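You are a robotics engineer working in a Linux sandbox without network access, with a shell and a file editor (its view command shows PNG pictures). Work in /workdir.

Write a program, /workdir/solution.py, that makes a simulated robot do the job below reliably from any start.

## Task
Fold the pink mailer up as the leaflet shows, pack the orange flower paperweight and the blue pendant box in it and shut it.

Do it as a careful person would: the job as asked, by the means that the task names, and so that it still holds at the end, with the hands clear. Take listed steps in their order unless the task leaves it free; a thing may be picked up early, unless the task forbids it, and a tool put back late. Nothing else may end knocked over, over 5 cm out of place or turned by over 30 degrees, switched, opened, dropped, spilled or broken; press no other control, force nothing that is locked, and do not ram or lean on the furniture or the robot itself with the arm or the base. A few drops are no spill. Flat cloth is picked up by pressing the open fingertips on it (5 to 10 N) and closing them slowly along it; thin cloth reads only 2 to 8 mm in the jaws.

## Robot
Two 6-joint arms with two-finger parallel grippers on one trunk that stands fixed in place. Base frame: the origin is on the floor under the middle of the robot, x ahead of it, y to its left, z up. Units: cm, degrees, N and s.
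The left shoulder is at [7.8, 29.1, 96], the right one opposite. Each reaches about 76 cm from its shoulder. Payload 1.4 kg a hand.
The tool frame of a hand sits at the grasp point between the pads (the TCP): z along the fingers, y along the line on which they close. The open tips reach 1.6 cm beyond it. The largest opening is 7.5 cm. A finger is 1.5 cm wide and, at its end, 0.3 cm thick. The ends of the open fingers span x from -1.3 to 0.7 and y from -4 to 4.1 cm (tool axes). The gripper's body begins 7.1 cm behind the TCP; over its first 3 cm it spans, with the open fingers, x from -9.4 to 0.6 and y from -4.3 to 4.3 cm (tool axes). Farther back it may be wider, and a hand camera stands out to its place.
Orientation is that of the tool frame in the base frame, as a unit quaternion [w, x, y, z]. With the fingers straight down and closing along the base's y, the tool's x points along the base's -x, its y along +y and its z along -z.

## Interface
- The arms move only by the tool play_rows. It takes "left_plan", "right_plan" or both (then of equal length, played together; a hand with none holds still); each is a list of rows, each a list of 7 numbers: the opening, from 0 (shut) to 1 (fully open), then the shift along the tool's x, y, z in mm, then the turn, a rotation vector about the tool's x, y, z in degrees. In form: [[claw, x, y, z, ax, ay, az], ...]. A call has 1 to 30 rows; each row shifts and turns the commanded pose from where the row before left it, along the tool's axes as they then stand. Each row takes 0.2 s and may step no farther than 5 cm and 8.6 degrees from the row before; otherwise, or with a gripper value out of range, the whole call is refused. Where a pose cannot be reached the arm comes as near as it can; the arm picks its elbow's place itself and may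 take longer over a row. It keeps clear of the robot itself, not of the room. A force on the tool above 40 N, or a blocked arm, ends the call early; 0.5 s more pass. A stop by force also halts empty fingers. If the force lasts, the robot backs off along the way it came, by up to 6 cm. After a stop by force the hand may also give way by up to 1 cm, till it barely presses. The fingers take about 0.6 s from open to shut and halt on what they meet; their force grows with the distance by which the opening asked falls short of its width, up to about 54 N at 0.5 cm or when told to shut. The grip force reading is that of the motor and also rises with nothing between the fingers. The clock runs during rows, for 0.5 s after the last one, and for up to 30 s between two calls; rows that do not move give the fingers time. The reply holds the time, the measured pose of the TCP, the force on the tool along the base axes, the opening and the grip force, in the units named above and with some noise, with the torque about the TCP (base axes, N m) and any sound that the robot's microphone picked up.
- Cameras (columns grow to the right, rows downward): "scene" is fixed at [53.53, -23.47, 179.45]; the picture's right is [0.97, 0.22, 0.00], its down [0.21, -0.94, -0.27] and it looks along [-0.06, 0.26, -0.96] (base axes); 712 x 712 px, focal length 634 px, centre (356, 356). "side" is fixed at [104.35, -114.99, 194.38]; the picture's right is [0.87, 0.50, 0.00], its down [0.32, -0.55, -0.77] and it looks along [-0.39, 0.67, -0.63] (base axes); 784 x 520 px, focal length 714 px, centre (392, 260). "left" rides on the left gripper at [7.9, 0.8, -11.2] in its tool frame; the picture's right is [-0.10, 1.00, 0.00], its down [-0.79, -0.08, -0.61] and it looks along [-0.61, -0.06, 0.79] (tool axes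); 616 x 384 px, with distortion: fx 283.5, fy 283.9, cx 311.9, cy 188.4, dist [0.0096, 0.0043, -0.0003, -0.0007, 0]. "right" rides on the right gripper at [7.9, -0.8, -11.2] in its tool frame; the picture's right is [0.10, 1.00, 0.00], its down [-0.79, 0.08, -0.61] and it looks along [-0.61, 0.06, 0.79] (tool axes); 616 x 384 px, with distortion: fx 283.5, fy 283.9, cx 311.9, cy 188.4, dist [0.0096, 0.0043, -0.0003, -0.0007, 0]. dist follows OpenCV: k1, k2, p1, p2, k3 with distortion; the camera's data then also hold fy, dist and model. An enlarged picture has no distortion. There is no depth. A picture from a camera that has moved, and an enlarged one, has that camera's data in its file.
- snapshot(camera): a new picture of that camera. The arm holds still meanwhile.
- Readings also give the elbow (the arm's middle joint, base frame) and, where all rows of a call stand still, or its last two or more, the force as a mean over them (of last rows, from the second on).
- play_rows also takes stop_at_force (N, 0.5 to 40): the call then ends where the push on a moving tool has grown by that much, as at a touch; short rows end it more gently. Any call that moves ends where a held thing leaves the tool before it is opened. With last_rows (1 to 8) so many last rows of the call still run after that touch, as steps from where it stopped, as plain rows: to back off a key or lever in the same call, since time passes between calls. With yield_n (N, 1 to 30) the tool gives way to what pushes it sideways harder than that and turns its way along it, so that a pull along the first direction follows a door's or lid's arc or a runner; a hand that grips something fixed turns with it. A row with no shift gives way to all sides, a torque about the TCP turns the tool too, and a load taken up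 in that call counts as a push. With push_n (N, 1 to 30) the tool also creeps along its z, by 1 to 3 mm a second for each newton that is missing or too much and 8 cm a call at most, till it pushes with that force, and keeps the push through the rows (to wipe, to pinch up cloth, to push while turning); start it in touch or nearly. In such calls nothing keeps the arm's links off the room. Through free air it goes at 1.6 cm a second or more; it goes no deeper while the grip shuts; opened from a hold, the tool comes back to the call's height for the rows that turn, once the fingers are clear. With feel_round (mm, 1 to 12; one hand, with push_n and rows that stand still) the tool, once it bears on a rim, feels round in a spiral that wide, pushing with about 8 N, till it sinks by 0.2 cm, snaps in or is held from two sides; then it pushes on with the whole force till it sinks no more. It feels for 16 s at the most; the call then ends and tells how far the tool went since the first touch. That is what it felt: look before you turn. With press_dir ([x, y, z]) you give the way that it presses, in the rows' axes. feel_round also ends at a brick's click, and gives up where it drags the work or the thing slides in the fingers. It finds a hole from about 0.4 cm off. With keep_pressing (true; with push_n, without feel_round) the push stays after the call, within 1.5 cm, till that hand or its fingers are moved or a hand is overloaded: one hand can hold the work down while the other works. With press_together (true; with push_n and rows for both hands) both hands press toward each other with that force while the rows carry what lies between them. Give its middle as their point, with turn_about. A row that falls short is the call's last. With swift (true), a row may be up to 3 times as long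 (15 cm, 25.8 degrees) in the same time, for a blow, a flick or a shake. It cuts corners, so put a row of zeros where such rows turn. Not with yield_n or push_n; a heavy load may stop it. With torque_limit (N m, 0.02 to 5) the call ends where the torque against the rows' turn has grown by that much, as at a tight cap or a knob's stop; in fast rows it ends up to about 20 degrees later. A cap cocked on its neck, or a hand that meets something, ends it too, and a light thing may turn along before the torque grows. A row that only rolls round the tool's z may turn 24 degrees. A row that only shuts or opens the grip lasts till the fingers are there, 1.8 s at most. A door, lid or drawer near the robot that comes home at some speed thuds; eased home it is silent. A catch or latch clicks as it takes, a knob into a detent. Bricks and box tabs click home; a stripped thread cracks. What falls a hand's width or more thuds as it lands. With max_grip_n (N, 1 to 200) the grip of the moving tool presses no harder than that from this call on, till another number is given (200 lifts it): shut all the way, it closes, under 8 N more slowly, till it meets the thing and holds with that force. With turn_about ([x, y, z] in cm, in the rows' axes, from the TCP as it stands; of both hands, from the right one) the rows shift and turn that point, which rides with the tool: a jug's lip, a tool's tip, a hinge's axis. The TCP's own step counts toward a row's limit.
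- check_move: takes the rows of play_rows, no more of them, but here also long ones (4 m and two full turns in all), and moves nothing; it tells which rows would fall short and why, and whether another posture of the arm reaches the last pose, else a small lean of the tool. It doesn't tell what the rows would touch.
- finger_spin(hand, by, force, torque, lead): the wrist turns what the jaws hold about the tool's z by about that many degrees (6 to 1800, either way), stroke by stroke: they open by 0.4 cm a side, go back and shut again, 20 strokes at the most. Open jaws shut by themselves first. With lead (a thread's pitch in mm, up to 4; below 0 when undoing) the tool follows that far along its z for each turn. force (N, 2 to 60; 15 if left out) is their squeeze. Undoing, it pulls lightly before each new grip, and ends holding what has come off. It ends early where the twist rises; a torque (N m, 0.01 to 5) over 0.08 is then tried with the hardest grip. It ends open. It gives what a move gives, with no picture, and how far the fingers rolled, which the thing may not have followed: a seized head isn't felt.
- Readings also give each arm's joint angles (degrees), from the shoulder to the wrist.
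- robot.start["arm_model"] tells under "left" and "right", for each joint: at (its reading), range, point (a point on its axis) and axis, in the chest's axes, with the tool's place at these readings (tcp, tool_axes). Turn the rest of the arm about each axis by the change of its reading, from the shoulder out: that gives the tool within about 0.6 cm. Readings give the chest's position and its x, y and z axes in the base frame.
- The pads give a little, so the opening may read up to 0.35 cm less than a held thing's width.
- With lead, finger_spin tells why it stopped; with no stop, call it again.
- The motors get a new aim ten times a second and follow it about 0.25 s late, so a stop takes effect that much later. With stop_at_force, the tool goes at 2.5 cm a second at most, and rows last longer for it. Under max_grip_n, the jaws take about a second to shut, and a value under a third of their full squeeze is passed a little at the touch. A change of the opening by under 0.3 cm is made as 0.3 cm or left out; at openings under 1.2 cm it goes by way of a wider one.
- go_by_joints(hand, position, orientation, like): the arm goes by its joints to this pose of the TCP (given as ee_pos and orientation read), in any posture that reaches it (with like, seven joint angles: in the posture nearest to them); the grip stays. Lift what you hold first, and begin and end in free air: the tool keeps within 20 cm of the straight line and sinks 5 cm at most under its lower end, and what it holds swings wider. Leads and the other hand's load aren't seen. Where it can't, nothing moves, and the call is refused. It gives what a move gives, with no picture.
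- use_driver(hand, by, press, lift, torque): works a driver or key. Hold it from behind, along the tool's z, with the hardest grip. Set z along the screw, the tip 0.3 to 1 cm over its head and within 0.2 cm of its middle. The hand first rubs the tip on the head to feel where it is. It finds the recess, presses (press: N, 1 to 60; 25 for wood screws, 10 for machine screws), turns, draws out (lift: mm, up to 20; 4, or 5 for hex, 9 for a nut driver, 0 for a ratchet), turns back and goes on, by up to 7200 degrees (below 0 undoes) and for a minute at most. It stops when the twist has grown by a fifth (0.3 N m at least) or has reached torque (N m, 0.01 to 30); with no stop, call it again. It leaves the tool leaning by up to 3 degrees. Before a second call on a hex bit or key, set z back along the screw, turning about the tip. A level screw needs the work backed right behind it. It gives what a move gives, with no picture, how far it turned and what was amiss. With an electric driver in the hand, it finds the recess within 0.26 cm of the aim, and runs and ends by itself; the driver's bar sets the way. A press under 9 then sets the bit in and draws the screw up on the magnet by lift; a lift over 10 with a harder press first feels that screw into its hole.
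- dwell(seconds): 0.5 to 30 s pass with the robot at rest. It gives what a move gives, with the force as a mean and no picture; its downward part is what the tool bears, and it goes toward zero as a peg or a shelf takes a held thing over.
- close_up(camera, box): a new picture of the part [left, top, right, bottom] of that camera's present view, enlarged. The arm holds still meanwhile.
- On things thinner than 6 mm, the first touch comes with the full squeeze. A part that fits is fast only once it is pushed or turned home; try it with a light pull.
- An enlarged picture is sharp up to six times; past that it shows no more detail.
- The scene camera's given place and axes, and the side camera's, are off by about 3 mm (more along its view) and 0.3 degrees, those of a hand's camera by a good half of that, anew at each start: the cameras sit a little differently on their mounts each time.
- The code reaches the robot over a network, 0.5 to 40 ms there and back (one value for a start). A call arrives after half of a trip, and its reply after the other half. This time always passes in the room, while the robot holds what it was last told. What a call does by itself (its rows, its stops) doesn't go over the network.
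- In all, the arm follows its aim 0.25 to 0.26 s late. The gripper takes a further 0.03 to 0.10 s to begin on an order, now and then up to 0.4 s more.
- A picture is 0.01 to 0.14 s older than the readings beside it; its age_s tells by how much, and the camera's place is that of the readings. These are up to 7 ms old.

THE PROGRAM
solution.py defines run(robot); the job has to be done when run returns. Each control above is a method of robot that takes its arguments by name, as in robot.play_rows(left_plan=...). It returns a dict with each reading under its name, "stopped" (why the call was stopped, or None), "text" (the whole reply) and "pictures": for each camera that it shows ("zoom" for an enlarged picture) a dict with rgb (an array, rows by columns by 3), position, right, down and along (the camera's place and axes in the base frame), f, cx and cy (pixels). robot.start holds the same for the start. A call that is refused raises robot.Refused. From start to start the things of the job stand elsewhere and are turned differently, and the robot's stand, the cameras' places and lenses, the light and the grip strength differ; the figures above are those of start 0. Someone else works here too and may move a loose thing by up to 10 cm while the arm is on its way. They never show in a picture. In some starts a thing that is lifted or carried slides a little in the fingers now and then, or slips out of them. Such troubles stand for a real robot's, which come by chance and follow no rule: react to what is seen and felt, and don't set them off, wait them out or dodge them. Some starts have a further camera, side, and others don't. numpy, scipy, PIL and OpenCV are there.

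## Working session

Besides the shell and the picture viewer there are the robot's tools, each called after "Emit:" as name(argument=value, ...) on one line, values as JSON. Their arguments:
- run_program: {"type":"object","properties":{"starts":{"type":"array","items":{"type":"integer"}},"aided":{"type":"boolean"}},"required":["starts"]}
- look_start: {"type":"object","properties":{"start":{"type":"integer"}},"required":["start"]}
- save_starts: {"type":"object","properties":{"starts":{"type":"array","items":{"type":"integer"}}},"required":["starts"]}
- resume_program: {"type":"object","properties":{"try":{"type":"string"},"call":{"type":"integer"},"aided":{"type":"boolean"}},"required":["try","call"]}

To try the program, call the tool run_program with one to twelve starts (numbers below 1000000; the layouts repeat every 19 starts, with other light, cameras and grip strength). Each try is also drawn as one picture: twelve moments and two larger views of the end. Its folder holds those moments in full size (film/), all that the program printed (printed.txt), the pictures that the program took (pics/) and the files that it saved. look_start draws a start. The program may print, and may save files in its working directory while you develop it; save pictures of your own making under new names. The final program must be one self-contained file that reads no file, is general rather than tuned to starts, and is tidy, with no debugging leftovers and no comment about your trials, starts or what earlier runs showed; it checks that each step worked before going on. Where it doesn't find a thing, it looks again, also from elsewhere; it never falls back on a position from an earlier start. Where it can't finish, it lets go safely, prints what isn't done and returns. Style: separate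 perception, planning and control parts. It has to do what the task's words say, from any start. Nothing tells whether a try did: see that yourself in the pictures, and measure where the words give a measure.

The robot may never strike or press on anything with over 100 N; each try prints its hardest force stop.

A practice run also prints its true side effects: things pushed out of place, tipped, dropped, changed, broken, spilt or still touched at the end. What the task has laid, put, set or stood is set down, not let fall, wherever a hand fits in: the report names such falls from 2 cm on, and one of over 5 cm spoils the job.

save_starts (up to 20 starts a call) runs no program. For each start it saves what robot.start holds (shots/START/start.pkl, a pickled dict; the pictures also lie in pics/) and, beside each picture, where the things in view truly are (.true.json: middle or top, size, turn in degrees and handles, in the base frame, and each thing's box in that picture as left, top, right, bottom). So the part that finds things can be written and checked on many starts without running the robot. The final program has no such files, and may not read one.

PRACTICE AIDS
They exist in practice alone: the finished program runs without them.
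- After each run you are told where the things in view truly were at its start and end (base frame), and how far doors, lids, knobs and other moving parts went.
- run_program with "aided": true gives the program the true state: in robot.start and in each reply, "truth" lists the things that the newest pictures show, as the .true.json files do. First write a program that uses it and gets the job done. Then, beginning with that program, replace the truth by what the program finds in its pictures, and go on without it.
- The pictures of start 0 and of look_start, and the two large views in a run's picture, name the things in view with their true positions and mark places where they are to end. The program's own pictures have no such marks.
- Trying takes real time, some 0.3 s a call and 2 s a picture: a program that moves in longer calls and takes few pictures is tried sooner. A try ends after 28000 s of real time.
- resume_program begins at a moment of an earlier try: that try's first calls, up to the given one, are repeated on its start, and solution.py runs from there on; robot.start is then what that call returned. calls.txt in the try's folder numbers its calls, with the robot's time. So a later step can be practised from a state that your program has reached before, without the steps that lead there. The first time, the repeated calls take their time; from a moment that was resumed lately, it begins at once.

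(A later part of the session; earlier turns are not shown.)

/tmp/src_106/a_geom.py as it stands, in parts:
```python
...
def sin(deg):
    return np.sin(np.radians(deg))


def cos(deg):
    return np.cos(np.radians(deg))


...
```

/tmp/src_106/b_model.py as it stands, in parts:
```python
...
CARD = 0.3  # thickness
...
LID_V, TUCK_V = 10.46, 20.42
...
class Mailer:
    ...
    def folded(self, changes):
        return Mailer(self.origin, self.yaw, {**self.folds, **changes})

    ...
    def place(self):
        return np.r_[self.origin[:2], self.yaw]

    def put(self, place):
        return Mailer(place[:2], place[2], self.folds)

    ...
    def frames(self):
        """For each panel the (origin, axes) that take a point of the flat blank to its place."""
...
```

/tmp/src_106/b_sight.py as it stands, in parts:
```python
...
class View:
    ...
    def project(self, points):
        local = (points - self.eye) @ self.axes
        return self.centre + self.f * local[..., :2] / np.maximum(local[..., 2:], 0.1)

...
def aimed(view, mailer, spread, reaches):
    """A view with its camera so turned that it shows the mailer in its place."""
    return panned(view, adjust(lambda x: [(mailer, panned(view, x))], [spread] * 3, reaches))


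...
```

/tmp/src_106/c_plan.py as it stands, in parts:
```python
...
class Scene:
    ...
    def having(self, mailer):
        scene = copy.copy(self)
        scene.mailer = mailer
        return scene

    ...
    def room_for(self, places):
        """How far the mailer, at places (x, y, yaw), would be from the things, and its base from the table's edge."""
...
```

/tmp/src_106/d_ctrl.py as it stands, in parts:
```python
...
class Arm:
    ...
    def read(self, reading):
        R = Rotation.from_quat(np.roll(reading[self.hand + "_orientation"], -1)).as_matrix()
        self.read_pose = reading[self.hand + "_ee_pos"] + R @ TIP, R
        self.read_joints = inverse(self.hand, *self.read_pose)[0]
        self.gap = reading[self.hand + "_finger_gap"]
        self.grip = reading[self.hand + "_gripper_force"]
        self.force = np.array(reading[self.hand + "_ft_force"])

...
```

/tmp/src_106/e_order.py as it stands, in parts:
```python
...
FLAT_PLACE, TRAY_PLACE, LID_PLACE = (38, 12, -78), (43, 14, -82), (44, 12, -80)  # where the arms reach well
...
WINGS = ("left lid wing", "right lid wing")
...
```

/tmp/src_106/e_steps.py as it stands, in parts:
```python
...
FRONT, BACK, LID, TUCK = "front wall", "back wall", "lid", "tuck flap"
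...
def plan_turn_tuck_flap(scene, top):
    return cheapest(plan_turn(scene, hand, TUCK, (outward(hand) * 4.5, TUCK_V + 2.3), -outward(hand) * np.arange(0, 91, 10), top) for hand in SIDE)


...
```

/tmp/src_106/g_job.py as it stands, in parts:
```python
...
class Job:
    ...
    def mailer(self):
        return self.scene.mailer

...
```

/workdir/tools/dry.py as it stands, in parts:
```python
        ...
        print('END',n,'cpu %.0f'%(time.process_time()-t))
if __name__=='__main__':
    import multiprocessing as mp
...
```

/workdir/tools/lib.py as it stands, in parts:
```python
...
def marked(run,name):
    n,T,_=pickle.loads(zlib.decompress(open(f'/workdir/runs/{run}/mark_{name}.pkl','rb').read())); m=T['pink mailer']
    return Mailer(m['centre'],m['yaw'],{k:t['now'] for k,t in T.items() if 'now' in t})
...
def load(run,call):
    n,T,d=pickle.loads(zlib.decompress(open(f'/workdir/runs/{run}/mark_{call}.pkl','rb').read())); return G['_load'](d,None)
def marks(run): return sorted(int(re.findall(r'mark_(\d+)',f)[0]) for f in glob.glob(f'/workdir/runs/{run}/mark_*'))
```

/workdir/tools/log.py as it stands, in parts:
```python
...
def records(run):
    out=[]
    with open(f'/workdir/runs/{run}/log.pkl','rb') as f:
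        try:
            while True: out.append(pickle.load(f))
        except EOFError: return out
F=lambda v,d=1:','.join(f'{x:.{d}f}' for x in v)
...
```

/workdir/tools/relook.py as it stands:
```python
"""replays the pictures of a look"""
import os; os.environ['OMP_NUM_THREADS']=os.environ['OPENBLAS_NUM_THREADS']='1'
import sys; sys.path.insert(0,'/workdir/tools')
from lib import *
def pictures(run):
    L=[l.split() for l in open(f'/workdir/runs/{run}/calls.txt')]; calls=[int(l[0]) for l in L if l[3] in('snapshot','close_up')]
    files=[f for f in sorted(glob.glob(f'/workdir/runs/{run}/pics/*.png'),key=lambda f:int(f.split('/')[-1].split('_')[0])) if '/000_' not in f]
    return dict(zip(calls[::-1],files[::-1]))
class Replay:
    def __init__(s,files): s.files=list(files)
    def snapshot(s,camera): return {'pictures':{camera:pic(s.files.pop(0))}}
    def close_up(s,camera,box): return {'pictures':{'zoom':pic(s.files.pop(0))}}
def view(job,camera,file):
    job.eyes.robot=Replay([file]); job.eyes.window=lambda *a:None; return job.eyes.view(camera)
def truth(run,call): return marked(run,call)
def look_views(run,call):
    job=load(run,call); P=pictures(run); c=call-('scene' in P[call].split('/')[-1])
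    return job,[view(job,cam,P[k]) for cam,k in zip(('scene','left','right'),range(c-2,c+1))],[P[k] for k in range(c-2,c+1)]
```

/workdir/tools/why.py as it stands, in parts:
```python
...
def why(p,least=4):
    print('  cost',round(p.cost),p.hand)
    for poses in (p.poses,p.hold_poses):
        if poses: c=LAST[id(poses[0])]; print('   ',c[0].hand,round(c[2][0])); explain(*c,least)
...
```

View /workdir/pics/m.png

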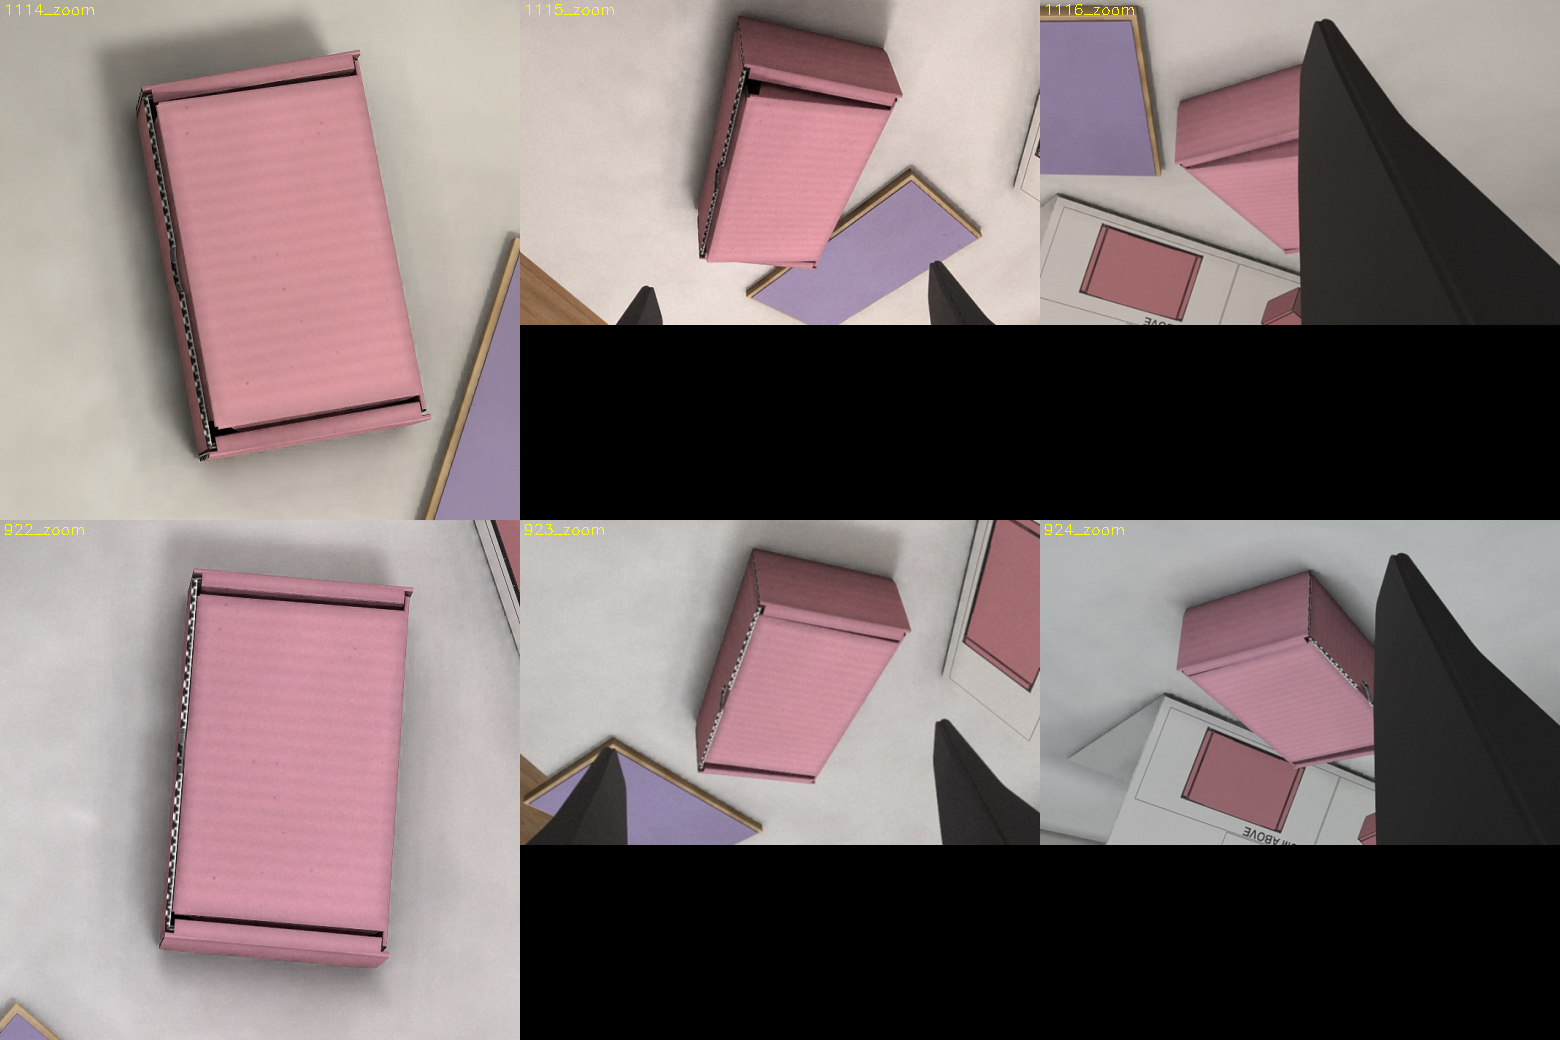

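```bash
cd /workdir && sed -n 1,70p src/b_sight.py; sed -n 1,96p src/b_model.py
```

```text
# ============================================================================ perception: pictures


class View:
    """A picture without distortion or colour cast, and the camera that took it."""

    def __init__(self, picture):
        self.eye = np.array(picture["position"], float)
        self.axes = np.array([picture["right"], picture["down"], picture["along"]], float).T
        self.f, self.centre, rgb = picture["f"], np.array([picture["cx"], picture["cy"]], float), picture["rgb"]
        if "dist" in picture:
            matrix = lambda fy: np.array([[self.f, 0, picture["cx"]], [0, fy, picture["cy"]], [0, 0, 1]])
            rgb = cv2.undistort(rgb, matrix(picture["fy"]), np.array(picture["dist"]), None, matrix(self.f))
        rgb = cv2.GaussianBlur(rgb.astype(np.float32), (0, 0), 0.7) + 1
        some = rgb[::4, ::4].reshape(-1, 3)
        greys = some[(some.min(1) > 0.8 * some.max(1)) & (some.max(1) > 0.6 * np.percentile(some.max(1), 90))]
        rgb /= np.median(greys, 0) if len(greys) > 100 else np.percentile(some, 90)
        self.red, self.green, self.blue = np.moveaxis(rgb, -1, 0)
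        self.bright, self.size = rgb.max(-1), np.array(rgb.shape[1::-1])
        self.vivid = 1 - rgb.min(-1) / self.bright
        warm, cool = 1 - self.green / self.red, (self.blue - self.green) / self.red
        self.pink = np.clip((warm + 1.2 * np.minimum(cool, 0) - 3 * np.maximum(cool - 0.17, 0) - 0.04) / 0.16, 0, 1)
        dark = opened((self.bright < 0.42) & (self.pink < 0.5) & (self.vivid < 0.25) | (self.bright < 0.12), 7)
        self.hidden = cv2.dilate(dark.astype(np.uint8), np.ones((5, 5))).astype(np.float32)

    def moved(self, pivot, shift, twist):
        """The same picture, with the camera turned about a point and shifted."""
        view = copy.copy(self)
        view.eye, view.axes = pivot + shift + twist @ (self.eye - pivot), twist @ self.axes
        return view

    def hide(self, centres, radii):
        """Marks what balls cover."""
        for pixel, depth, radius in zip(self.project(centres), self.depth(centres), radii):
            if depth > 10:
                cv2.circle(self.hidden, np.int32(pixel), int(radius * self.f / depth), 1, -1)

    def depth(self, points):
        return (points - self.eye) @ self.axes[:, 2]

    def project(self, points):
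        local = (points - self.eye) @ self.axes
        return self.centre + self.f * local[..., :2] / np.maximum(local[..., 2:], 0.1)

    def on_level(self, pixels, height):
        """The points at a height that are seen at these pixels."""
        flat = (np.asarray(pixels, float) - self.centre) / self.f
        rays = np.concatenate([flat, np.ones_like(flat[..., :1])], -1) @ self.axes.T
        return self.eye + rays * (height - self.eye[2]) / np.minimum(rays[..., 2:], -0.05)

    def read(self, layer, pixels, outside=0.0):
        """A layer's values at a table of pixels."""
        return cv2.remap(np.float32(layer), np.float32(pixels), None, cv2.INTER_LINEAR, borderValue=outside)


def opened(mask, width):
    disc = cv2.getStructuringElement(cv2.MORPH_ELLIPSE, (width, width))
    return cv2.morphologyEx(mask.astype(np.uint8), cv2.MORPH_OPEN, disc) > 0


def patches(mask, least=30):
    """The pixels of each connected patch of a mask, the largest first."""
    _, labels, stats, _ = cv2.connectedComponentsWithStats(mask.astype(np.uint8))
    return [np.argwhere(labels == k)[:, ::-1] for k in 1 + np.argsort(-stats[1:, 4])[:20] if stats[k, 4] >= least]


# ============================================================================ perception: the mailer



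# ============================================================================ the mailer

TABLE = 74.0
CARD = 0.3  # thickness
HALF_DEPTH, EAR_U, WALL_U, TOP_U, INNER_U, WING_U = 5.15, 8.49, 8.83, 14.12, 14.81, 7.7
LID_V, TUCK_V = 10.46, 20.42


def blank_panels():
    """name: (parent, point on the crease, way out from it, outline); u to the right, v to the lid."""

    def both(half):
        return half + [(-u, v) for u, v in half[::-1]]

    ear = [(8.5, 5.5), (12.83, 5.5), (13.22, 5.92), (13.22, 8.67), (10.8, 10.07), (8.5, 10.25)]
    front = both([(0.3, -9.35), (0.78, -9.64), (1.07, -10.37), (8.5, -10.37), (8.5, -5.15)])
    tuck = both([(7.24, 20.42), (7.24, 22.86), (7.07, 23.7), (6.6, 24.42), (5.88, 24.89), (5.04, 25.06)])
    panels = {
        "base": (None, (0, 0), (0, 0), both([(8.83, -5.15), (8.83, 5.15)])),
        "front wall": ("base", (0, -HALF_DEPTH), (0, -1), front),
        "back wall": ("base", (0, HALF_DEPTH), (0, 1), both([(8.5, 5.15), (8.5, 10.46)])),
        "lid": ("back wall", (0, LID_V), (0, 1), both([(7.74, 10.46), (7.74, 20.42)])),
        "tuck flap": ("lid", (0, TUCK_V), (0, 1), tuck),
    }
    for side, s in (("right", 1), ("left", -1)):
        for name, parent, crease, outline in (
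            ("front ear", "front wall", EAR_U, [(u, -v) for u, v in ear[::-1]]),
            ("back ear", "back wall", EAR_U, ear),
            ("outer wall", "base", WALL_U, [(8.83, -5.15), (9.4, -5.28), (14.12, -5.28), (14.12, 5.28), (9.4, 5.28), (8.83, 5.15)]),
            ("wall top", side + " outer wall", TOP_U, [(14.12, -4.9), (14.81, -4.87), (14.81, 4.87), (14.12, 4.9)]),
            ("inner wall", side + " wall top", INNER_U, [(14.81, -4.87), (19.88, -4.56), (19.88, 4.56), (14.81, 4.87)]),
            ("lid wing", "lid", WING_U, [(7.74, 10.7), (8.5, 10.85), (9.15, 11.2), (9.85, 11.8), (10.6, 12.6), (12.08, 14.96), (12.08, 18.2), (7.74, 19.75)]),
        ):
            panels[f"{side} {name}"] = (parent, (s * crease, 0), (s, 0), [(s * u, v) for u, v in outline[::s]])
    flat = lambda points: np.pad(np.array(points, float), [(0, 0)] * (np.ndim(points) - 1) + [(0, 1)])
    return {name: (parent, flat(at), flat(way), flat(outline)) for name, (parent, at, way, outline) in panels.items()}


PANELS = blank_panels()
PANEL_SIDES = {name: ConvexHull(panel[3][:, :2]).equations for name, panel in PANELS.items()}


class Mailer:
    """Where the mailer lies and how far each crease is folded."""

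    def __init__(self, xy, yaw, folds=()):
        self.origin, self.yaw = np.array([xy[0], xy[1], TABLE]), yaw
        self.axes = turn(Z, yaw)
        self.folds = {name: 0.0 for name in PANELS}
        self.folds.update(folds)

    def folded(self, changes):
        return Mailer(self.origin, self.yaw, {**self.folds, **changes})

    @property
    def place(self):
        return np.r_[self.origin[:2], self.yaw]

    def put(self, place):
        return Mailer(place[:2], place[2], self.folds)

    def at(self, u, v, height=0.0):
        return self.origin + self.axes @ [u, v, height]

    def way(self, u, v, up=0.0):
        return self.axes @ [u, v, up]

    def frames(self):
        """For each panel the (origin, axes) that take a point of the flat blank to its place."""
        frames = {"base": (self.origin + CARD / 2 * Z, self.axes)}
        for name, (parent, crease, way, _) in PANELS.items():
            if parent:
                origin, axes = frames[parent]
                fold = turn(np.cross(way, Z), self.folds[name])
                frames[name] = (origin + axes @ (crease - fold @ crease), axes @ fold)
        return frames

    def on(self, panel, u, v, inward=0.0):
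        """The place of a panel's point, which is given as on the flat blank."""
        origin, axes = self.frames()[panel]
        return origin + axes @ [u, v, inward]

    def facing(self, panel):
        """The way that a panel's inner face looks."""
        return self.frames()[panel][1][:, 2]

    def distances(self, points):
        """For each panel, how far points are from it."""
        distances = {}
        for name, (origin, axes) in self.frames().items():
            local = (points - origin) @ axes
            beside = (local[..., :2] @ PANEL_SIDES[name][:, :2].T + PANEL_SIDES[name][:, 2]).max(-1)
            distances[name] = np.hypot(np.maximum(beside, 0), local[..., 2]) - CARD / 2
        return distances
```

```bash
cd /workdir && cat > tools/ajar.py <<'EOF'
"""tests the lid's angle by brightness edges on logged looks"""
from relook import *
def lid_scores(views,mailer,angles=np.arange(66,95.),W=7.7,V=20.5,reach=0.15):
    share=np.linspace(0.1,0.9,25)[:,None]
    corners=np.array([(-W,LID_V),(-W,V),(W,V),(W,LID_V)])
    spots=np.concatenate([a+share*(b-a) for a,b in zip(corners,corners[1:])]); inward=np.repeat([(1,0),(0,-1),(-1,0)],25,0)
    out=[]
    for view in views:
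        row=[]
        for a in angles:
            o,A=mailer.folded({LID:a}).frames()[LID]
            P=o+np.insert(spots+np.array([reach,-reach])[:,None,None]*inward,2,-CARD/2,-1)@A.T
            px=view.project(P); b=view.read(view.bright,px); seen=view.read(view.hidden,px,1)[0]<0.5
            row.append((np.clip(1-b[1]/np.maximum(b[0],1e-3),-0.3,0.3)*seen).reshape(3,-1).mean(1))
        out.append(row)
    return angles,np.array(out)
def cases():
    for run in sorted(glob.glob('/workdir/runs/10[346]_start*')+glob.glob('/workdir/runs/097_start*')+glob.glob('/workdir/runs/094_start*')):
        run=os.path.basename(run)
        for mk in marks(run)[-4:]:
            try: t=marked(run,mk)
            except Exception: continue
            if t.folds[LID]>60:
                try: yield run,mk,t,look_views(run,mk)
                except Exception as e: print(run,mk,'skip',repr(e)[:50])
if __name__=='__main__':
    data=[]
    for run,mk,t,(job,views,files) in cases():
        m=job.mailer; views=[views[0]]+[aimed(v,m,0.5,(0.8,0.5,0.3)) for v in views[1:]]
        data.append((run,mk,t.folds[LID],m,views))
        a,S=lid_scores(views,m); tot=S.sum((0,2))
        print(run,mk,'true %.0f seen %.0f'%(t.folds[LID],m.folds[LID]),'->',a[tot.argmax()],'%.2f'%tot.max(),[a[s.sum(1).argmax()] for s in S],'at90 %.2f'%tot[a>=89].max())
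EOF
cd tools && time python3 ajar.py 2>&1 | sed 's/np.float64//g' | cut -c1-150
```

```text
094_start47 787 true 91 seen 93 -> 90.0 2.11 [(89.0), (90.0), (90.0)] at90 2.11
094_start49 783 true 91 seen 91 -> 90.0 1.17 [(91.0), (89.0), (90.0)] at90 1.17
094_start51 744 true 90 seen 90 -> 91.0 1.64 [(93.0), (92.0), (89.0)] at90 1.64
094_start52 803 true 90 seen 89 -> 91.0 1.76 [(91.0), (91.0), (89.0)] at90 1.76
094_start54 773 true 91 seen 93 -> 91.0 2.00 [(89.0), (91.0), (91.0)] at90 2.00
094_start62 863 true 91 seen 91 -> 91.0 1.61 [(85.0), (91.0), (90.0)] at90 1.61
094_start64 727 true 91 seen 92 -> 90.0 1.77 [(89.0), (91.0), (90.0)] at90 1.77
097_start57 736 true 91 seen 92 -> 90.0 1.85 [(89.0), (92.0), (90.0)] at90 1.85
097_start58 792 true 91 seen 90 -> 90.0 1.71 [(87.0), (91.0), (91.0)] at90 1.71
097_start59 781 true 91 seen 91 -> 91.0 1.75 [(94.0), (92.0), (91.0)] at90 1.75
097_start61 748 true 91 seen 91 -> 91.0 1.62 [(90.0), (92.0), (90.0)] at90 1.62
097_start63 817 true 91 seen 91 -> 90.0 1.95 [(94.0), (90.0), (90.0)] at90 1.95
097_start67 887 true 90 seen 92 -> 90.0 1.89 [(90.0), (92.0), (91.0)] at90 1.89
097_start69 820 true 91 seen 93 -> 91.0 1.83 [(90.0), (91.0), (91.0)] at90 1.83
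097_start72 786 true 91 seen 91 -> 91.0 1.62 [(94.0), (91.0), (89.0)] at90 1.62
097_start75 857 true 91 seen 91 -> 90.0 1.91 [(90.0), (90.0), (91.0)] at90 1.91
103_start60 891 true 91 seen 91 -> 91.0 1.78 [(74.0), (92.0), (91.0)] at90 1.78
103_start76 857 true 90 seen 89 -> 89.0 1.74 [(87.0), (90.0), (89.0)] at90 1.74
103_start77 951 true 90 seen 91 -> 90.0 2.13 [(90.0), (90.0), (90.0)] at90 2.13
103_start83 813 true 91 seen 92 -> 90.0 1.82 [(90.0), (91.0), (90.0)] at90 1.82
103_start84 867 true 91 seen 90 -> 92.0 1.69 [(92.0), (92.0), (89.0)] at90 1.69
104_start88 805 true 91 seen 90 -> 90.0 1.50 [(90.0), (90.0), (90.0)] at90 1.50
104_start89 840 true 92 seen 89 -> 90.0 1.61 [(92.0), (92.0), (90.0)] at90 1.61
104_start91 803 true 91 seen 97 -> 90.0 1.89 [(90.0), (90.0), (90.0)] at90 1.89
104_start92 859 true 80 seen 80 -> 81.0 1.52 [(81.0), (81.0), (81.0)] at90 0.88
104_start92 877 true 91 seen 88 -> 91.0 1.41 [(91.0), (91.0), (90.0)] at90 1.41
104_start92 895 true 91 seen 89 -> 90.0 1.56 [(91.0), (90.0), (90.0)] at90 1.56
104_start93 802 true 91 seen 91 -> 90.0 1.79 [(90.0), (91.0), (91.0)] at90 1.79
104_start94 839 true 70 seen 69 -> 70.0 1.57 [(71.0), (70.0), (70.0)] at90 0.37
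104_start94 864 true 91 seen 92 -> 90.0 1.83 [(90.0), (91.0), (90.0)] at90 1.83
104_start95 798 true 92 seen 91 -> 91.0 1.77 [(90.0), (92.0), (90.0)] at90 1.77
104_start96 743 true 90 seen 92 -> 90.0 1.84 [(90.0), (91.0), (90.0)] at90 1.84
104_start97 805 true 91 seen 93 -> 91.0 1.90 [(90.0), (91.0), (91.0)] at90 1.90
104_start99 915 true 91 seen 93 -> 91.0 1.25 [(93.0), (90.0), (90.0)] at90 1.25
106_start103 835 true 91 seen 92 -> 90.0 2.00 [(90.0), (90.0), (90.0)] at90 2.00
106_start104 743 true 90 seen 92 -> 90.0 1.98 [(83.0), (90.0), (90.0)] at90 1.98
106_start105 887 true 91 seen 91 -> 92.0 1.77 [(91.0), (93.0), (91.0)] at90 1.77
106_start106 862 true 91 seen 93 -> 90.0 2.02 [(90.0), (90.0), (91.0)] at90 2.02
106_start109 1068 true 81 seen 93 -> 83.0 1.80 [(78.0), (83.0), (83.0)] at90 1.33
106_start110 874 true 91 seen 91 -> 90.0 1.98 [(88.0), (90.0), (90.0)] at90 1.98
106_start111 876 true 91 seen 92 -> 90.0 1.72 [(93.0), (90.0), (90.0)] at90 1.72
real	0m12.090s
user	0m11.181s
sys	0m0.661s
```

```bash
cd /workdir && python3 tools/brief.py 105_start98 | cut -c1-200; python3 tools/log.py 106_start107 754 782 | grep -v travel | cut -c1-200; python3 tools/log.py 104_start96 680 702 l | grep -v travel | cut -c1-200; grep -n "def pinching_side" -A14 src/e_steps.py;  grep -n "^def plan_alone" -A42 src/e_steps.py
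```

```text
tuck flap @713 [l20] => 43.9,12.4,-80 FW=90 BW=91 TF=80 RFE=90 RBE=90 ROW=90 RWT=81 RIW=98 RLW=91 LFE=89 LBE=89 LOW=90 LWT=82 LIW=97 LLW=92 #753
tip the lid @753 [l11] => 43.4,11.6,-81 L=30 #779
shut the lid @779 [l0] => 44.1,12.1,-82 L=91 TF=89 ERR [-0.02, 0.03, 0.55] RLW-17 LLW-24 #825
757 enter>trim |R 8.6,1.0,7.6 lag -0.2,0.0,0.1 ld 0,0,0 f -6,4,-2 g 3.90/0
758 take_hold>enter |R 8.8,0.9,3.0 lag -0.3,0.1,0.2 ld 0,0,0 f 1,-0,-4 g 3.90/0
759 enter>trim |R 8.7,0.9,3.0 lag -0.2,0.1,0.2 ld 0,0,0 f -6,4,-3 g 3.90/0
760 pinch>set_jaws |R 8.6,0.9,3.0 lag -0.1,0.1,0.2 ld 0,0,0 f -6,4,-3 g 0.90/32
761 squeeze_flap>take_hold |R 8.6,0.8,2.7 lag -0.1,0.2,0.5 ld 0,0,-8 f 1,-2,-11 g 0.90/32
763 squeeze_flap>trim |L -0.0,6.9,20.6 lag 0.0,-0.0,-0.2 ld 0,0,0 f 2,10,2 g 5.50/0
764 squeeze_flap>trim |L 0.1,7.1,20.5 lag -0.1,-0.2,-0.1 ld 0,0,0 f -0,-1,-2 g 5.50/0
765 squeeze_flap>work |L -0.5,3.6,15.5 lag 0.5,0.3,-4.1 ld 0,-0,-3 f 4,-2,-21 g 3.77/1 |R 8.6,0.8,2.7 lag -0.1,0.2,0.5 ld -0,0,-8 f 1,-2,-9 g 0.90/32
766 steer>work |L -0.5,3.6,15.5 lag 0.5,0.3,-4.1 ld 0,-0,-3 f 5,-1,-21 g 3.77/1 |R 8.6,0.8,2.7 lag -0.1,0.2,0.5 ld -0,0,-8 f -0,-0,-11 g 0.90/32
767 steer>work |L -0.5,3.4,15.0 lag 0.5,0.5,-3.6 ld 2,1,-9 f 6,3,-29 g 3.51/1 |R 8.4,0.7,2.7 lag 0.0,0.3,0.5 ld -2,-1,-8 f -3,-1,-10 g 0.88/32
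768 steer>work |L -0.5,3.4,15.1 lag 0.5,0.4,-3.6 ld 2,1,-9 f 8,4,-27 g 3.51/2 |R 8.4,0.7,2.7 lag 0.0,0.3,0.5 ld -2,-1,-8 f -2,-0,-11 g 0.88/32
769 steer>work |L -0.5,3.4,15.1 lag 0.5,0.4,-3.6 ld 2,2,-9 f 7,5,-28 g 3.51/2 |R 8.4,0.7,2.7 lag 0.0,0.3,0.5 ld -2,-2,-8 f -3,-0,-11 g 0.88/32
770 squeeze_flap>work |L -0.4,3.5,15.5 lag 0.4,0.3,-4.1 ld 0,-0,-2 f 4,-0,-18 g 3.50/1 |R 8.6,0.8,2.7 lag -0.2,0.2,0.5 ld -0,0,-8 f -2,3,-10 g 0.88/32
771 squeeze_flap>wait
772 squeeze_flap>work |L -0.5,3.3,18.5 lag 0.5,0.1,-1.0 ld 0,0,0 f 2,5,4 g 6.49/0 |R 8.6,0.8,2.7 lag -0.2,0.2,0.5 ld 0,0,-8 f -0,1,-11 g 0.90/31
773 squeeze_flap>let_go |R 8.3,1.4,3.5 lag 0.1,-0.4,-0.3 ld 0,0,0 f -0,1,2 g 3.41/0
774 squeeze_flap>let_go |R 8.2,1.4,7.7 lag 0.2,-0.4,0.0 ld 0,0,0 f -0,1,3 g 3.41/0
680 turn_pinched>let_go |L -8.3,0.6,2.7 lag -0.1,0.4,0.5 ld 0,0,-8 f 0,-0,-10 g 0.90/34
681 turn_flap>let_go |L -8.3,1.3,3.4 lag -0.2,-0.3,-0.2 ld 0,0,0 f 1,0,4 g 3.40/0
682 turn_flap>let_go |L -8.3,1.6,8.5 lag -0.2,-0.6,-0.8 ld 0,0,0 f 1,2,4 g 3.40/0
690 squeeze_flap>trim |L 0.4,7.7,20.4 lag -0.4,-0.2,-0.1 ld 0,0,0 f -2,-6,-2 g 5.47/0
691 squeeze_flap>trim |L -0.0,7.2,19.7 lag 0.0,0.3,0.6 ld 0,0,0 f -4,-8,-3 g 5.47/0
692 squeeze_flap>work |L -0.3,3.1,11.0 lag 0.3,0.7,0.4 ld -0,-0,-3 f -1,-7,-3 g 3.50/2
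693 steer>work |L -0.3,3.1,11.0 lag 0.3,0.7,0.4 ld -0,-0,-3 f -0,-7,-2 g 3.49/1
694 steer>work |L -0.3,3.3,11.0 lag 0.3,0.6,0.4 ld 0,0,-3 f 0,-0,-1 g 3.49/2
695 steer>work |L -0.1,3.7,11.1 lag 0.1,0.2,0.4 ld 0,1,-2 f -1,-4,-0 g 3.49/1
696 squeeze_flap>work |L -0.0,3.6,11.1 lag 0.0,0.1,0.4 ld -0,-0,-2 f -2,-9,-2 g 3.51/2
697 squeeze_flap>wait |L -0.0,3.6,11.1 lag 0.0,0.2,0.4 ld -0,-0,-2 f -2,-7,-0 g 3.51/3
698 squeeze_flap>work |L -0.1,3.4,17.0 lag 0.1,-0.0,0.4 ld 0,0,0 f -0,1,4 g 6.51/0
131:def pinching_side(mailer, side, states):
132-    """The holds that pinch a finished side wall from above."""
133-    across, touching, holds = mailer.way(1, 0), (*side_flap(side), side + " front ear", side + " back ear"), []
134-    attitudes = swung(with_jaws(across, -Z), across, range(-30, 61, 5))
135-    for v in (-1.5, 1):
136-        point = mailer.at(outward(side) * 8.45, v, 3.2)
137-        stations = [Station(point + 4.5 * Z, upright(40), PINCH_GAP + 0.5, mailer),
138-                    Station(point, whichever, PINCH_GAP + 0.5, mailer, touching, steady=30)]
139-        stations += [Station(point, whichever, 1, state, touching, steady=30) for state in states]
140-        holds.append(Hold(stations, attitudes, press=8, pinch=15, thickness=1))
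141-    return holds
142-
143-
144-class Plan:
145-    """The poses of the working hand for one step, and of the helping hand if there is one."""
154:def plan_alone(scene, hand, stations, attitudes=None):
155-    cost, poses, _ = Course(scene, hand, stations, attitudes).best(RESTING[OTHER[hand]], REST)
156-    return Plan(cost, hand, poses)
157-
158-
159-def plan_with_help(scene, hand, stations, holds, attitudes=None):
160-    work = Course(scene, hand, stations, attitudes)
161-    cost, poses, free = work.best()
162-    plans = [Plan(cost + 300, hand, poses)]
163-    push = max((station.strain[:3] * [1, 1, 0] for station in stations), key=np.linalg.norm)
164-    for rank, hold in enumerate(holds):
165-        if cost + rank + 3 < min(cheapest(plans).cost, RISKY):
166-            *first, last = hold.stations
167-            pressing = [last.straining(force - hold.press * Z * (not last.load.any())) for force in (0 * push, -push)]
168-            helper = Course(scene, OTHER[hand], first + pressing, hold.attitudes)
169-            balls = helper.best(free[::max(1, len(free) // 4)], REST)[2]
170-            work_cost, poses, balls = work.best(balls[-2:], REST)
171-            hold_cost, hold_poses, _ = helper.best(balls, REST)
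172-            plans.append(Plan(work_cost + hold_cost + rank, hand, poses, hold, hold_poses[:-1]))
173-    return cheapest(plans)
174-
175-
176-def cheapest(plans):
177-    return min(plans, key=lambda plan: plan.cost)
178-
179-
180-# ============================================================================ planning: the steps
181-
182-SPRING_BACK = 0.6  # the share of a fold that stays
183-STRADDLE_GAP, STRADDLE_PRESS = 7.4, 25
184-PROPPED = 85  # the back wall's angle at which its ear fits under a side wall's top, and its wing is clear of it
185-SNUG = 89  # the one at which the ear lies quite level
186-CREASED, ROLLED = (52, 55, 36), (90, 80, 100)  # the folds of a side flap
187-TABLE_FRICTION = 0.3
188-FREE_EDGES = {FRONT: [(3, -10.37), (-3, -10.37)], "inner wall": [(19.88, -2.4), (19.88, 2.4)], "back ear": [(13.22, 7.3)]}
189-
190-
191-def plan_lift_edge(scene, panel, roll):
192-    """One fingertip stands behind a flat panel's crease, the other at its edge; the hand then rolls over the first."""
193-    mailer = scene.mailer
194-    out = mailer.axes @ PANELS[panel][2]
195-    along = np.cross(out, Z)
196-    attitudes = swung(with_jaws(out, -Z), out, range(-30, 31, 6))
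```

```bash
cd /workdir && ./py <<'EOF'
from log import *
from lib import *
import glob,os
for run in sorted(glob.glob('runs/10[346]_start*')):
    run=os.path.basename(run)
    try: R=records(run)
    except Exception as e: continue
    out=[]
    for i,r in enumerate(R[:-1]):
        if r['chain'][-2:]==['squeeze_flap','trim'] and R[i+1]['chain'][-1]!='trim':
            p=r['place']; c,s=np.cos(np.radians(p[2])),np.sin(np.radians(p[2])); A=np.array([[c,-s,0],[s,c,0],[0,0,1]]); o=np.r_[p[:2],74]
            h='left' if 'left_plan' in r['kw'] else 'right'
            if abs(((r['arms'][h]['tip']-o)@A)[0])>3: continue
            k=next(k for k in range(i+1,len(R)) if 'steer' in R[k]['chain'] or 'squeeze_flap' not in R[k]['chain'])-1
            a=R[k]['arms'][h]; mk=[m for m in marks(run) if m>r['n']]; t=marked(run,mk[0]) if mk else None
            e=max(j for j in range(k,min(k+9,len(R))) if 'steer' in R[j]['chain'] or j==k); b=R[e]['arms'][h]
            out.append('%s lag %s f%.0f>%s => L%.0f T%.0f'%(h[0],F(((a['aim']-a['tip'])@A)[1:]),a['force'][2],F(((b['aim']-b['tip'])@A)[2:]),t.folds[LID] if t else 0,t.folds[TUCK] if t else 0))
    if out: print(run[4:],' | '.join(out))
EOF
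```

```text
start60 l lag 0.3,0.4 f3>0.4 => L1 T82 | l lag 0.5,0.7 f3>0.5 => L31 T82
start76 l lag 0.4,0.4 f2>0.4 => L1 T81 | l lag 0.3,0.6 f2>0.5 => L31 T82
start77 l lag 0.7,0.5 f2>0.4 => L1 T81 | l lag 0.4,0.6 f0>0.3 => L31 T82
start83 l lag 1.1,0.2 f3>0.1 => L5 T69 | l lag 0.4,0.8 f4>0.5 => L26 T82
start84 l lag 0.1,0.4 f3>0.4 => L1 T82 | l lag 0.4,0.7 f2>0.2 => L33 T82
start88 l lag 0.4,0.6 f2>0.4 => L1 T81 | l lag 0.3,0.8 f3>0.2 => L26 T82
start89 l lag -0.1,0.4 f3>0.4 => L1 T81 | l lag 0.1,0.7 f2>0.6 => L30 T81
start91 l lag 0.7,0.3 f3>0.3 => L1 T81 | l lag 0.5,0.4 f2>0.4 => L32 T81
start92 l lag 0.7,0.6 f3>0.4 => L-0 T63 | l lag 0.5,0.7 f2>0.4 => L-0 T73 | l lag 0.5,0.7 f2>0.2 => L29 T82
start93 l lag 0.2,0.5 f3>0.5 => L1 T81 | l lag 0.6,0.9 f2>0.4 => L31 T81
start94 l lag 0.3,0.6 f3>0.5 => L1 T81 | l lag 0.5,0.6 f3>0.6 => L32 T82
start95 l lag 0.6,0.2 f2>0.2 => L1 T81 | l lag 0.4,0.5 f2>0.5 => L33 T81
start96 l lag 0.7,0.4 f3>0.4 => L1 T81 | l lag 0.5,0.6 f2>0.4 => L30 T82
start97 l lag 0.3,0.2 f4>0.2 => L1 T81 | l lag 0.3,0.5 f2>0.4 => L33 T81
start98 l lag 1.7,-0.2 f5>-0.3 => L15 T69 | l lag 0.4,-0.2 f6>-0.2 => L38 T78 | l lag -0.3,-0.0 f3>-0.0 => L53 T74 | l lag -0.1,0.0 f4>0.1 => L53 T72
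start99 l lag 0.3,0.4 f4>0.5 => L1 T81 | l lag 0.1,0.4 f5>0.4 => L33 T82
start100 l lag -0.0,-4.3 f20>-3.9 => L1 T50 | l lag 0.7,-3.7 f37>-4.2 => L1 T51 | l lag 0.4,-4.2 f8>-4.2 => L1 T51 | l lag 0.5,-4.2 f6>-4.2 => L-1 T52 | l lag 0.4,0.1 f4>0.2 => L-1 T74 | l lag 0.3,0.6 f3>0.6 => L10 T89 | l lag 0.2,0.3 f3>0.5 => L10 T88 | l lag 0.1,0.3 f4>0.4 => L11 T90
start102 l lag -0.3,-3.8 f19>-3.6 => L1 T56
start103 l lag -0.6,-4.1 f16>0.0 => L-0 T77 | l lag 0.7,0.7 f2>0.5 => L33 T82
start104 l lag -0.3,-3.7 f15>0.6 => L-1 T78 | l lag 0.8,1.0 f3>0.2 => L30 T78
start105 l lag -0.6,-4.0 f18>2.2 => L-1 T73 | l lag 1.0,1.1 f2>0.4 => L26 T81
start106 l lag 0.3,0.1 f6>0.3 => L0 T78 | l lag 0.6,0.4 f2>0.5 => L31 T82
start107 l lag 0.3,-4.1 f21>-3.6 => L1 T53 | l lag 0.5,-4.2 f26>-3.8 => L1 T53 | l lag 0.3,-4.2 f20>-4.0 => L0 T52 | l lag 0.8,-1.1 f5>0.8 => L-1 T66 | l lag 0.7,0.4 f2>0.4 => L10 T94 | l lag 0.0,0.4 f4>0.4 => L10 T91 | l lag 0.0,0.4 f4>0.4 => L10 T93
start108 l lag 0.5,-3.6 f34>-4.3 => L1 T50 | r lag 0.4,-0.7 f6>0.6 => L-1 T74 | r lag 0.6,1.7 f1>0.3 => L26 T72 | l lag 0.3,0.3 f5>0.3 => L45 T78 | r lag -0.3,0.5 f3>0.3 => L53 T78
start109 l lag -0.4,-4.0 f26>-3.6 => L1 T52 | l lag 0.3,-3.1 f33>-3.1 => L1 T55 | l lag 0.3,-3.0 f31>-2.7 => L0 T56 | l lag 0.4,0.3 f5>0.3 => L-1 T72 | l lag 0.4,0.2 f2>0.2 => L32 T82
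start110 l lag 0.1,-3.6 f16>0.9 => L-1 T78 | l lag 0.7,0.8 f2>0.4 => L30 T78
start111 l lag -0.3,-3.9 f20>1.7 => L-1 T76 | l lag 0.8,0.9 f2>0.4 => L32 T77
```

```bash
cd /workdir && sed -n 1,25p tools/dry.py; ./py 500 <<'EOF'
from why import *
import lib
for run,call in (('106_start100',700),('106_start102',720),('106_start106',686),('106_start108',750),('104_start98',689),('104_start99',820)):
    try: job=lib.load(run,min(lib.marks(run),key=lambda m:abs(m-call)))
    except Exception as e: print(e); continue
    sc=job.scene; sc=sc.having(sc.mailer.put(LID_PLACE))
    print(run,job.mailer.place.round(),'room',sc.room_for(np.array(LID_PLACE)).round(1),{k:round(v) for k,v in sc.mailer.folds.items() if k in (LID,TUCK,*WINGS)})
    why(plan_turn_tuck_flap(sc,90),6)
EOF
```

```text
"""planning-only run: dry.py layouts..."""
import os; os.environ['OMP_NUM_THREADS']=os.environ['OPENBLAS_NUM_THREADS']='1'
import sys; sys.path.insert(0,'/workdir/tools')
from lib import *
import io,contextlib,traceback
L=pickle.load(open('/workdir/pics/layouts.pkl','rb'))
src=open('/workdir/tools/off2.py').read(); exec(src[src.index('from scipy'):src.index('if __name__')])
def scene_of(s):
    o,yaw,b,leaf,(corner,axes),items=L[s]; lb=Block((0,0,0),(1,1,1)); lb.__dict__.update(leaf)
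    sc=Scene(Mailer(o,yaw),dict(leaflet=lb,wall=Block((-TABLE_WIDTH-30,-10,0),(-TABLE_WIDTH,80,120),corner,axes),board=Thing('board',*b).block()),Block((-TABLE_WIDTH,0,-99),(0,60,99),corner,axes))
    its={k:Thing(k,*v) for k,v in items.items()}; sc.things.update({k:v.block() for k,v in its.items()}); return sc,Thing('board',*b),its
class Dry(Job):
    def get_ready(s): s.scene,s.board,s.items=scene_of(s.n); s.eyes.in_place=lambda m:True; s.eyes.slip=lambda m:np.zeros(3); s.hands.rest(s.scene)
    def look(s,doubtful=()):
        s.hands.rest(s.scene)
        if not s.packed:
            for i in s.items.values(): s.note_item(i)
        if any(np.abs(a.aim_joints-REST).max()>1 for a in s.hands.arms.values()): print('   NOT AT REST')
    def locate(s,name,near): return s.items[name]
    def move_mailer(s,goal):
        a=s.mailer; Job.move_mailer(s,goal); print('   moved',a.place,'->',s.mailer.place,'goal',goal)
        for k,i in s.items.items():
            if np.linalg.norm(i.foot-a.origin)<6 and not s.packed: s.note_item(Thing(k,s.mailer.at(*((i.foot-a.origin)@a.axes)),i.yaw+s.mailer.yaw-a.yaw))
    def attempt(s,step,e=False):
        s.name=step.name; Job.attempt(s,step,e)
106_start100 [ 44.  12. -80.] room 5.9 {'lid': -1, 'tuck flap': 0, 'right lid wing': 92, 'left lid wing': 91}
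  cost 81 right
    right 8
    r6 like 0 right lid wing:fing5=0.5 reach/j4=0.8
    left 69
    l2 like 0 left lid wing:fing14=0.4 front wall:fing11=0.7
    l3 like 0 left lid wing:fing14=0.4 front wall:fing11=0.7
    l4 like 0 left lid wing:fing14=0.4 front wall:fing11=0.7
    l5 like 0 left lid wing:fing14=0.4 tuck flap:palm=0.7
    l6 like 0 tuck flap:palm=0.0 left lid wing:fing14=0.4
    l7 like 0 tuck flap:palm=0.0 left lid wing:fing14=0.4
106_start102 [ 42.   8. -83.] room 7.3 {'lid': -1, 'tuck flap': 0, 'right lid wing': 91, 'left lid wing': 92}
  cost 82 right
    right 8
    left 70
    l2 like 0 left lid wing:fing14=0.4 front wall:fing11=0.7
    l3 like 0 left lid wing:fing14=0.4 front wall:fing11=0.7
    l4 like 0 left lid wing:fing14=0.4 front wall:fing11=0.7
    l5 like 0 left lid wing:fing14=0.4 front wall:fing11=0.7
    l6 like 0 tuck flap:palm=0.2 left lid wing:fing14=0.4
    l7 like 0 tuck flap:palm=0.2 left lid wing:fing14=0.4
106_start106 [ 40.  11. -80.] room 2.4 {'lid': -1, 'tuck flap': 1, 'right lid wing': 93, 'left lid wing': 92}
  cost 80 right
    right 7
    left 69
    l2 like 0 left lid wing:fing14=0.4 front wall:fing8=0.7
    l3 like 0 left lid wing:fing14=0.4 front wall:fing8=0.7
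    l4 like 0 left lid wing:fing14=0.4 front wall:fing8=0.7
    l5 like 0 left lid wing:fing14=0.4 front wall:fing8=0.7
    l6 like 0 tuck flap:palm=0.1 left lid wing:fing14=0.4
    l7 like 0 tuck flap:palm=0.1 left lid wing:fing14=0.4
106_start108 [ 38.  10. -77.] room 9.3 {'lid': -2, 'tuck flap': 1, 'right lid wing': 93, 'left lid wing': 92}
  cost 81 right
    right 8
    left 70
    l2 like 0 left lid wing:fing14=0.4 front wall:fing8=0.7
    l3 like 0 left lid wing:fing14=0.4 front wall:fing8=0.7
    l4 like 0 left lid wing:fing14=0.4 front wall:fing8=0.7
    l5 like 0 left lid wing:fing14=0.4 tuck flap:palm=0.6
    l6 like 0 tuck flap:palm=-0.0 left lid wing:fing14=0.4
    l7 like 0 tuck flap:palm=-0.0 left lid wing:fing14=0.4
104_start98 [ 44.  12. -80.] room 8.1 {'lid': -2, 'tuck flap': 1, 'right lid wing': 92, 'left lid wing': 91}
  cost 80 right
    right 7
    left 69
    l2 like 0 left lid wing:fing14=0.4 front wall:fing8=0.7
    l3 like 0 left lid wing:fing14=0.4 front wall:fing8=0.7
    l4 like 0 left lid wing:fing14=0.4 front wall:fing8=0.7
    l5 like 0 left lid wing:fing14=0.4 front wall:fing8=0.7
    l6 like 0 tuck flap:palm=0.2 left lid wing:fing14=0.4
    l7 like 0 tuck flap:palm=0.2 left lid wing:fing14=0.4
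104_start99 [ 41.  19. -81.] room 2.8 {'lid': 0, 'tuck flap': 1, 'right lid wing': 94, 'left lid wing': 93}
  cost 81 right
    right 7
    left 69
    l2 like 0 left lid wing:fing14=0.4 front wall:fing8=0.7
    l3 like 0 left lid wing:fing14=0.4 front wall:fing8=0.7
    l4 like 0 left lid wing:fing14=0.4 front wall:fing8=0.7
    l5 like 0 left lid wing:fing14=0.4 front wall:fing8=0.7
    l6 like 0 tuck flap:palm=0.1 left lid wing:fing14=0.4
    l7 like 0 tuck flap:palm=0.1 left lid wing:fing14=0.4
```

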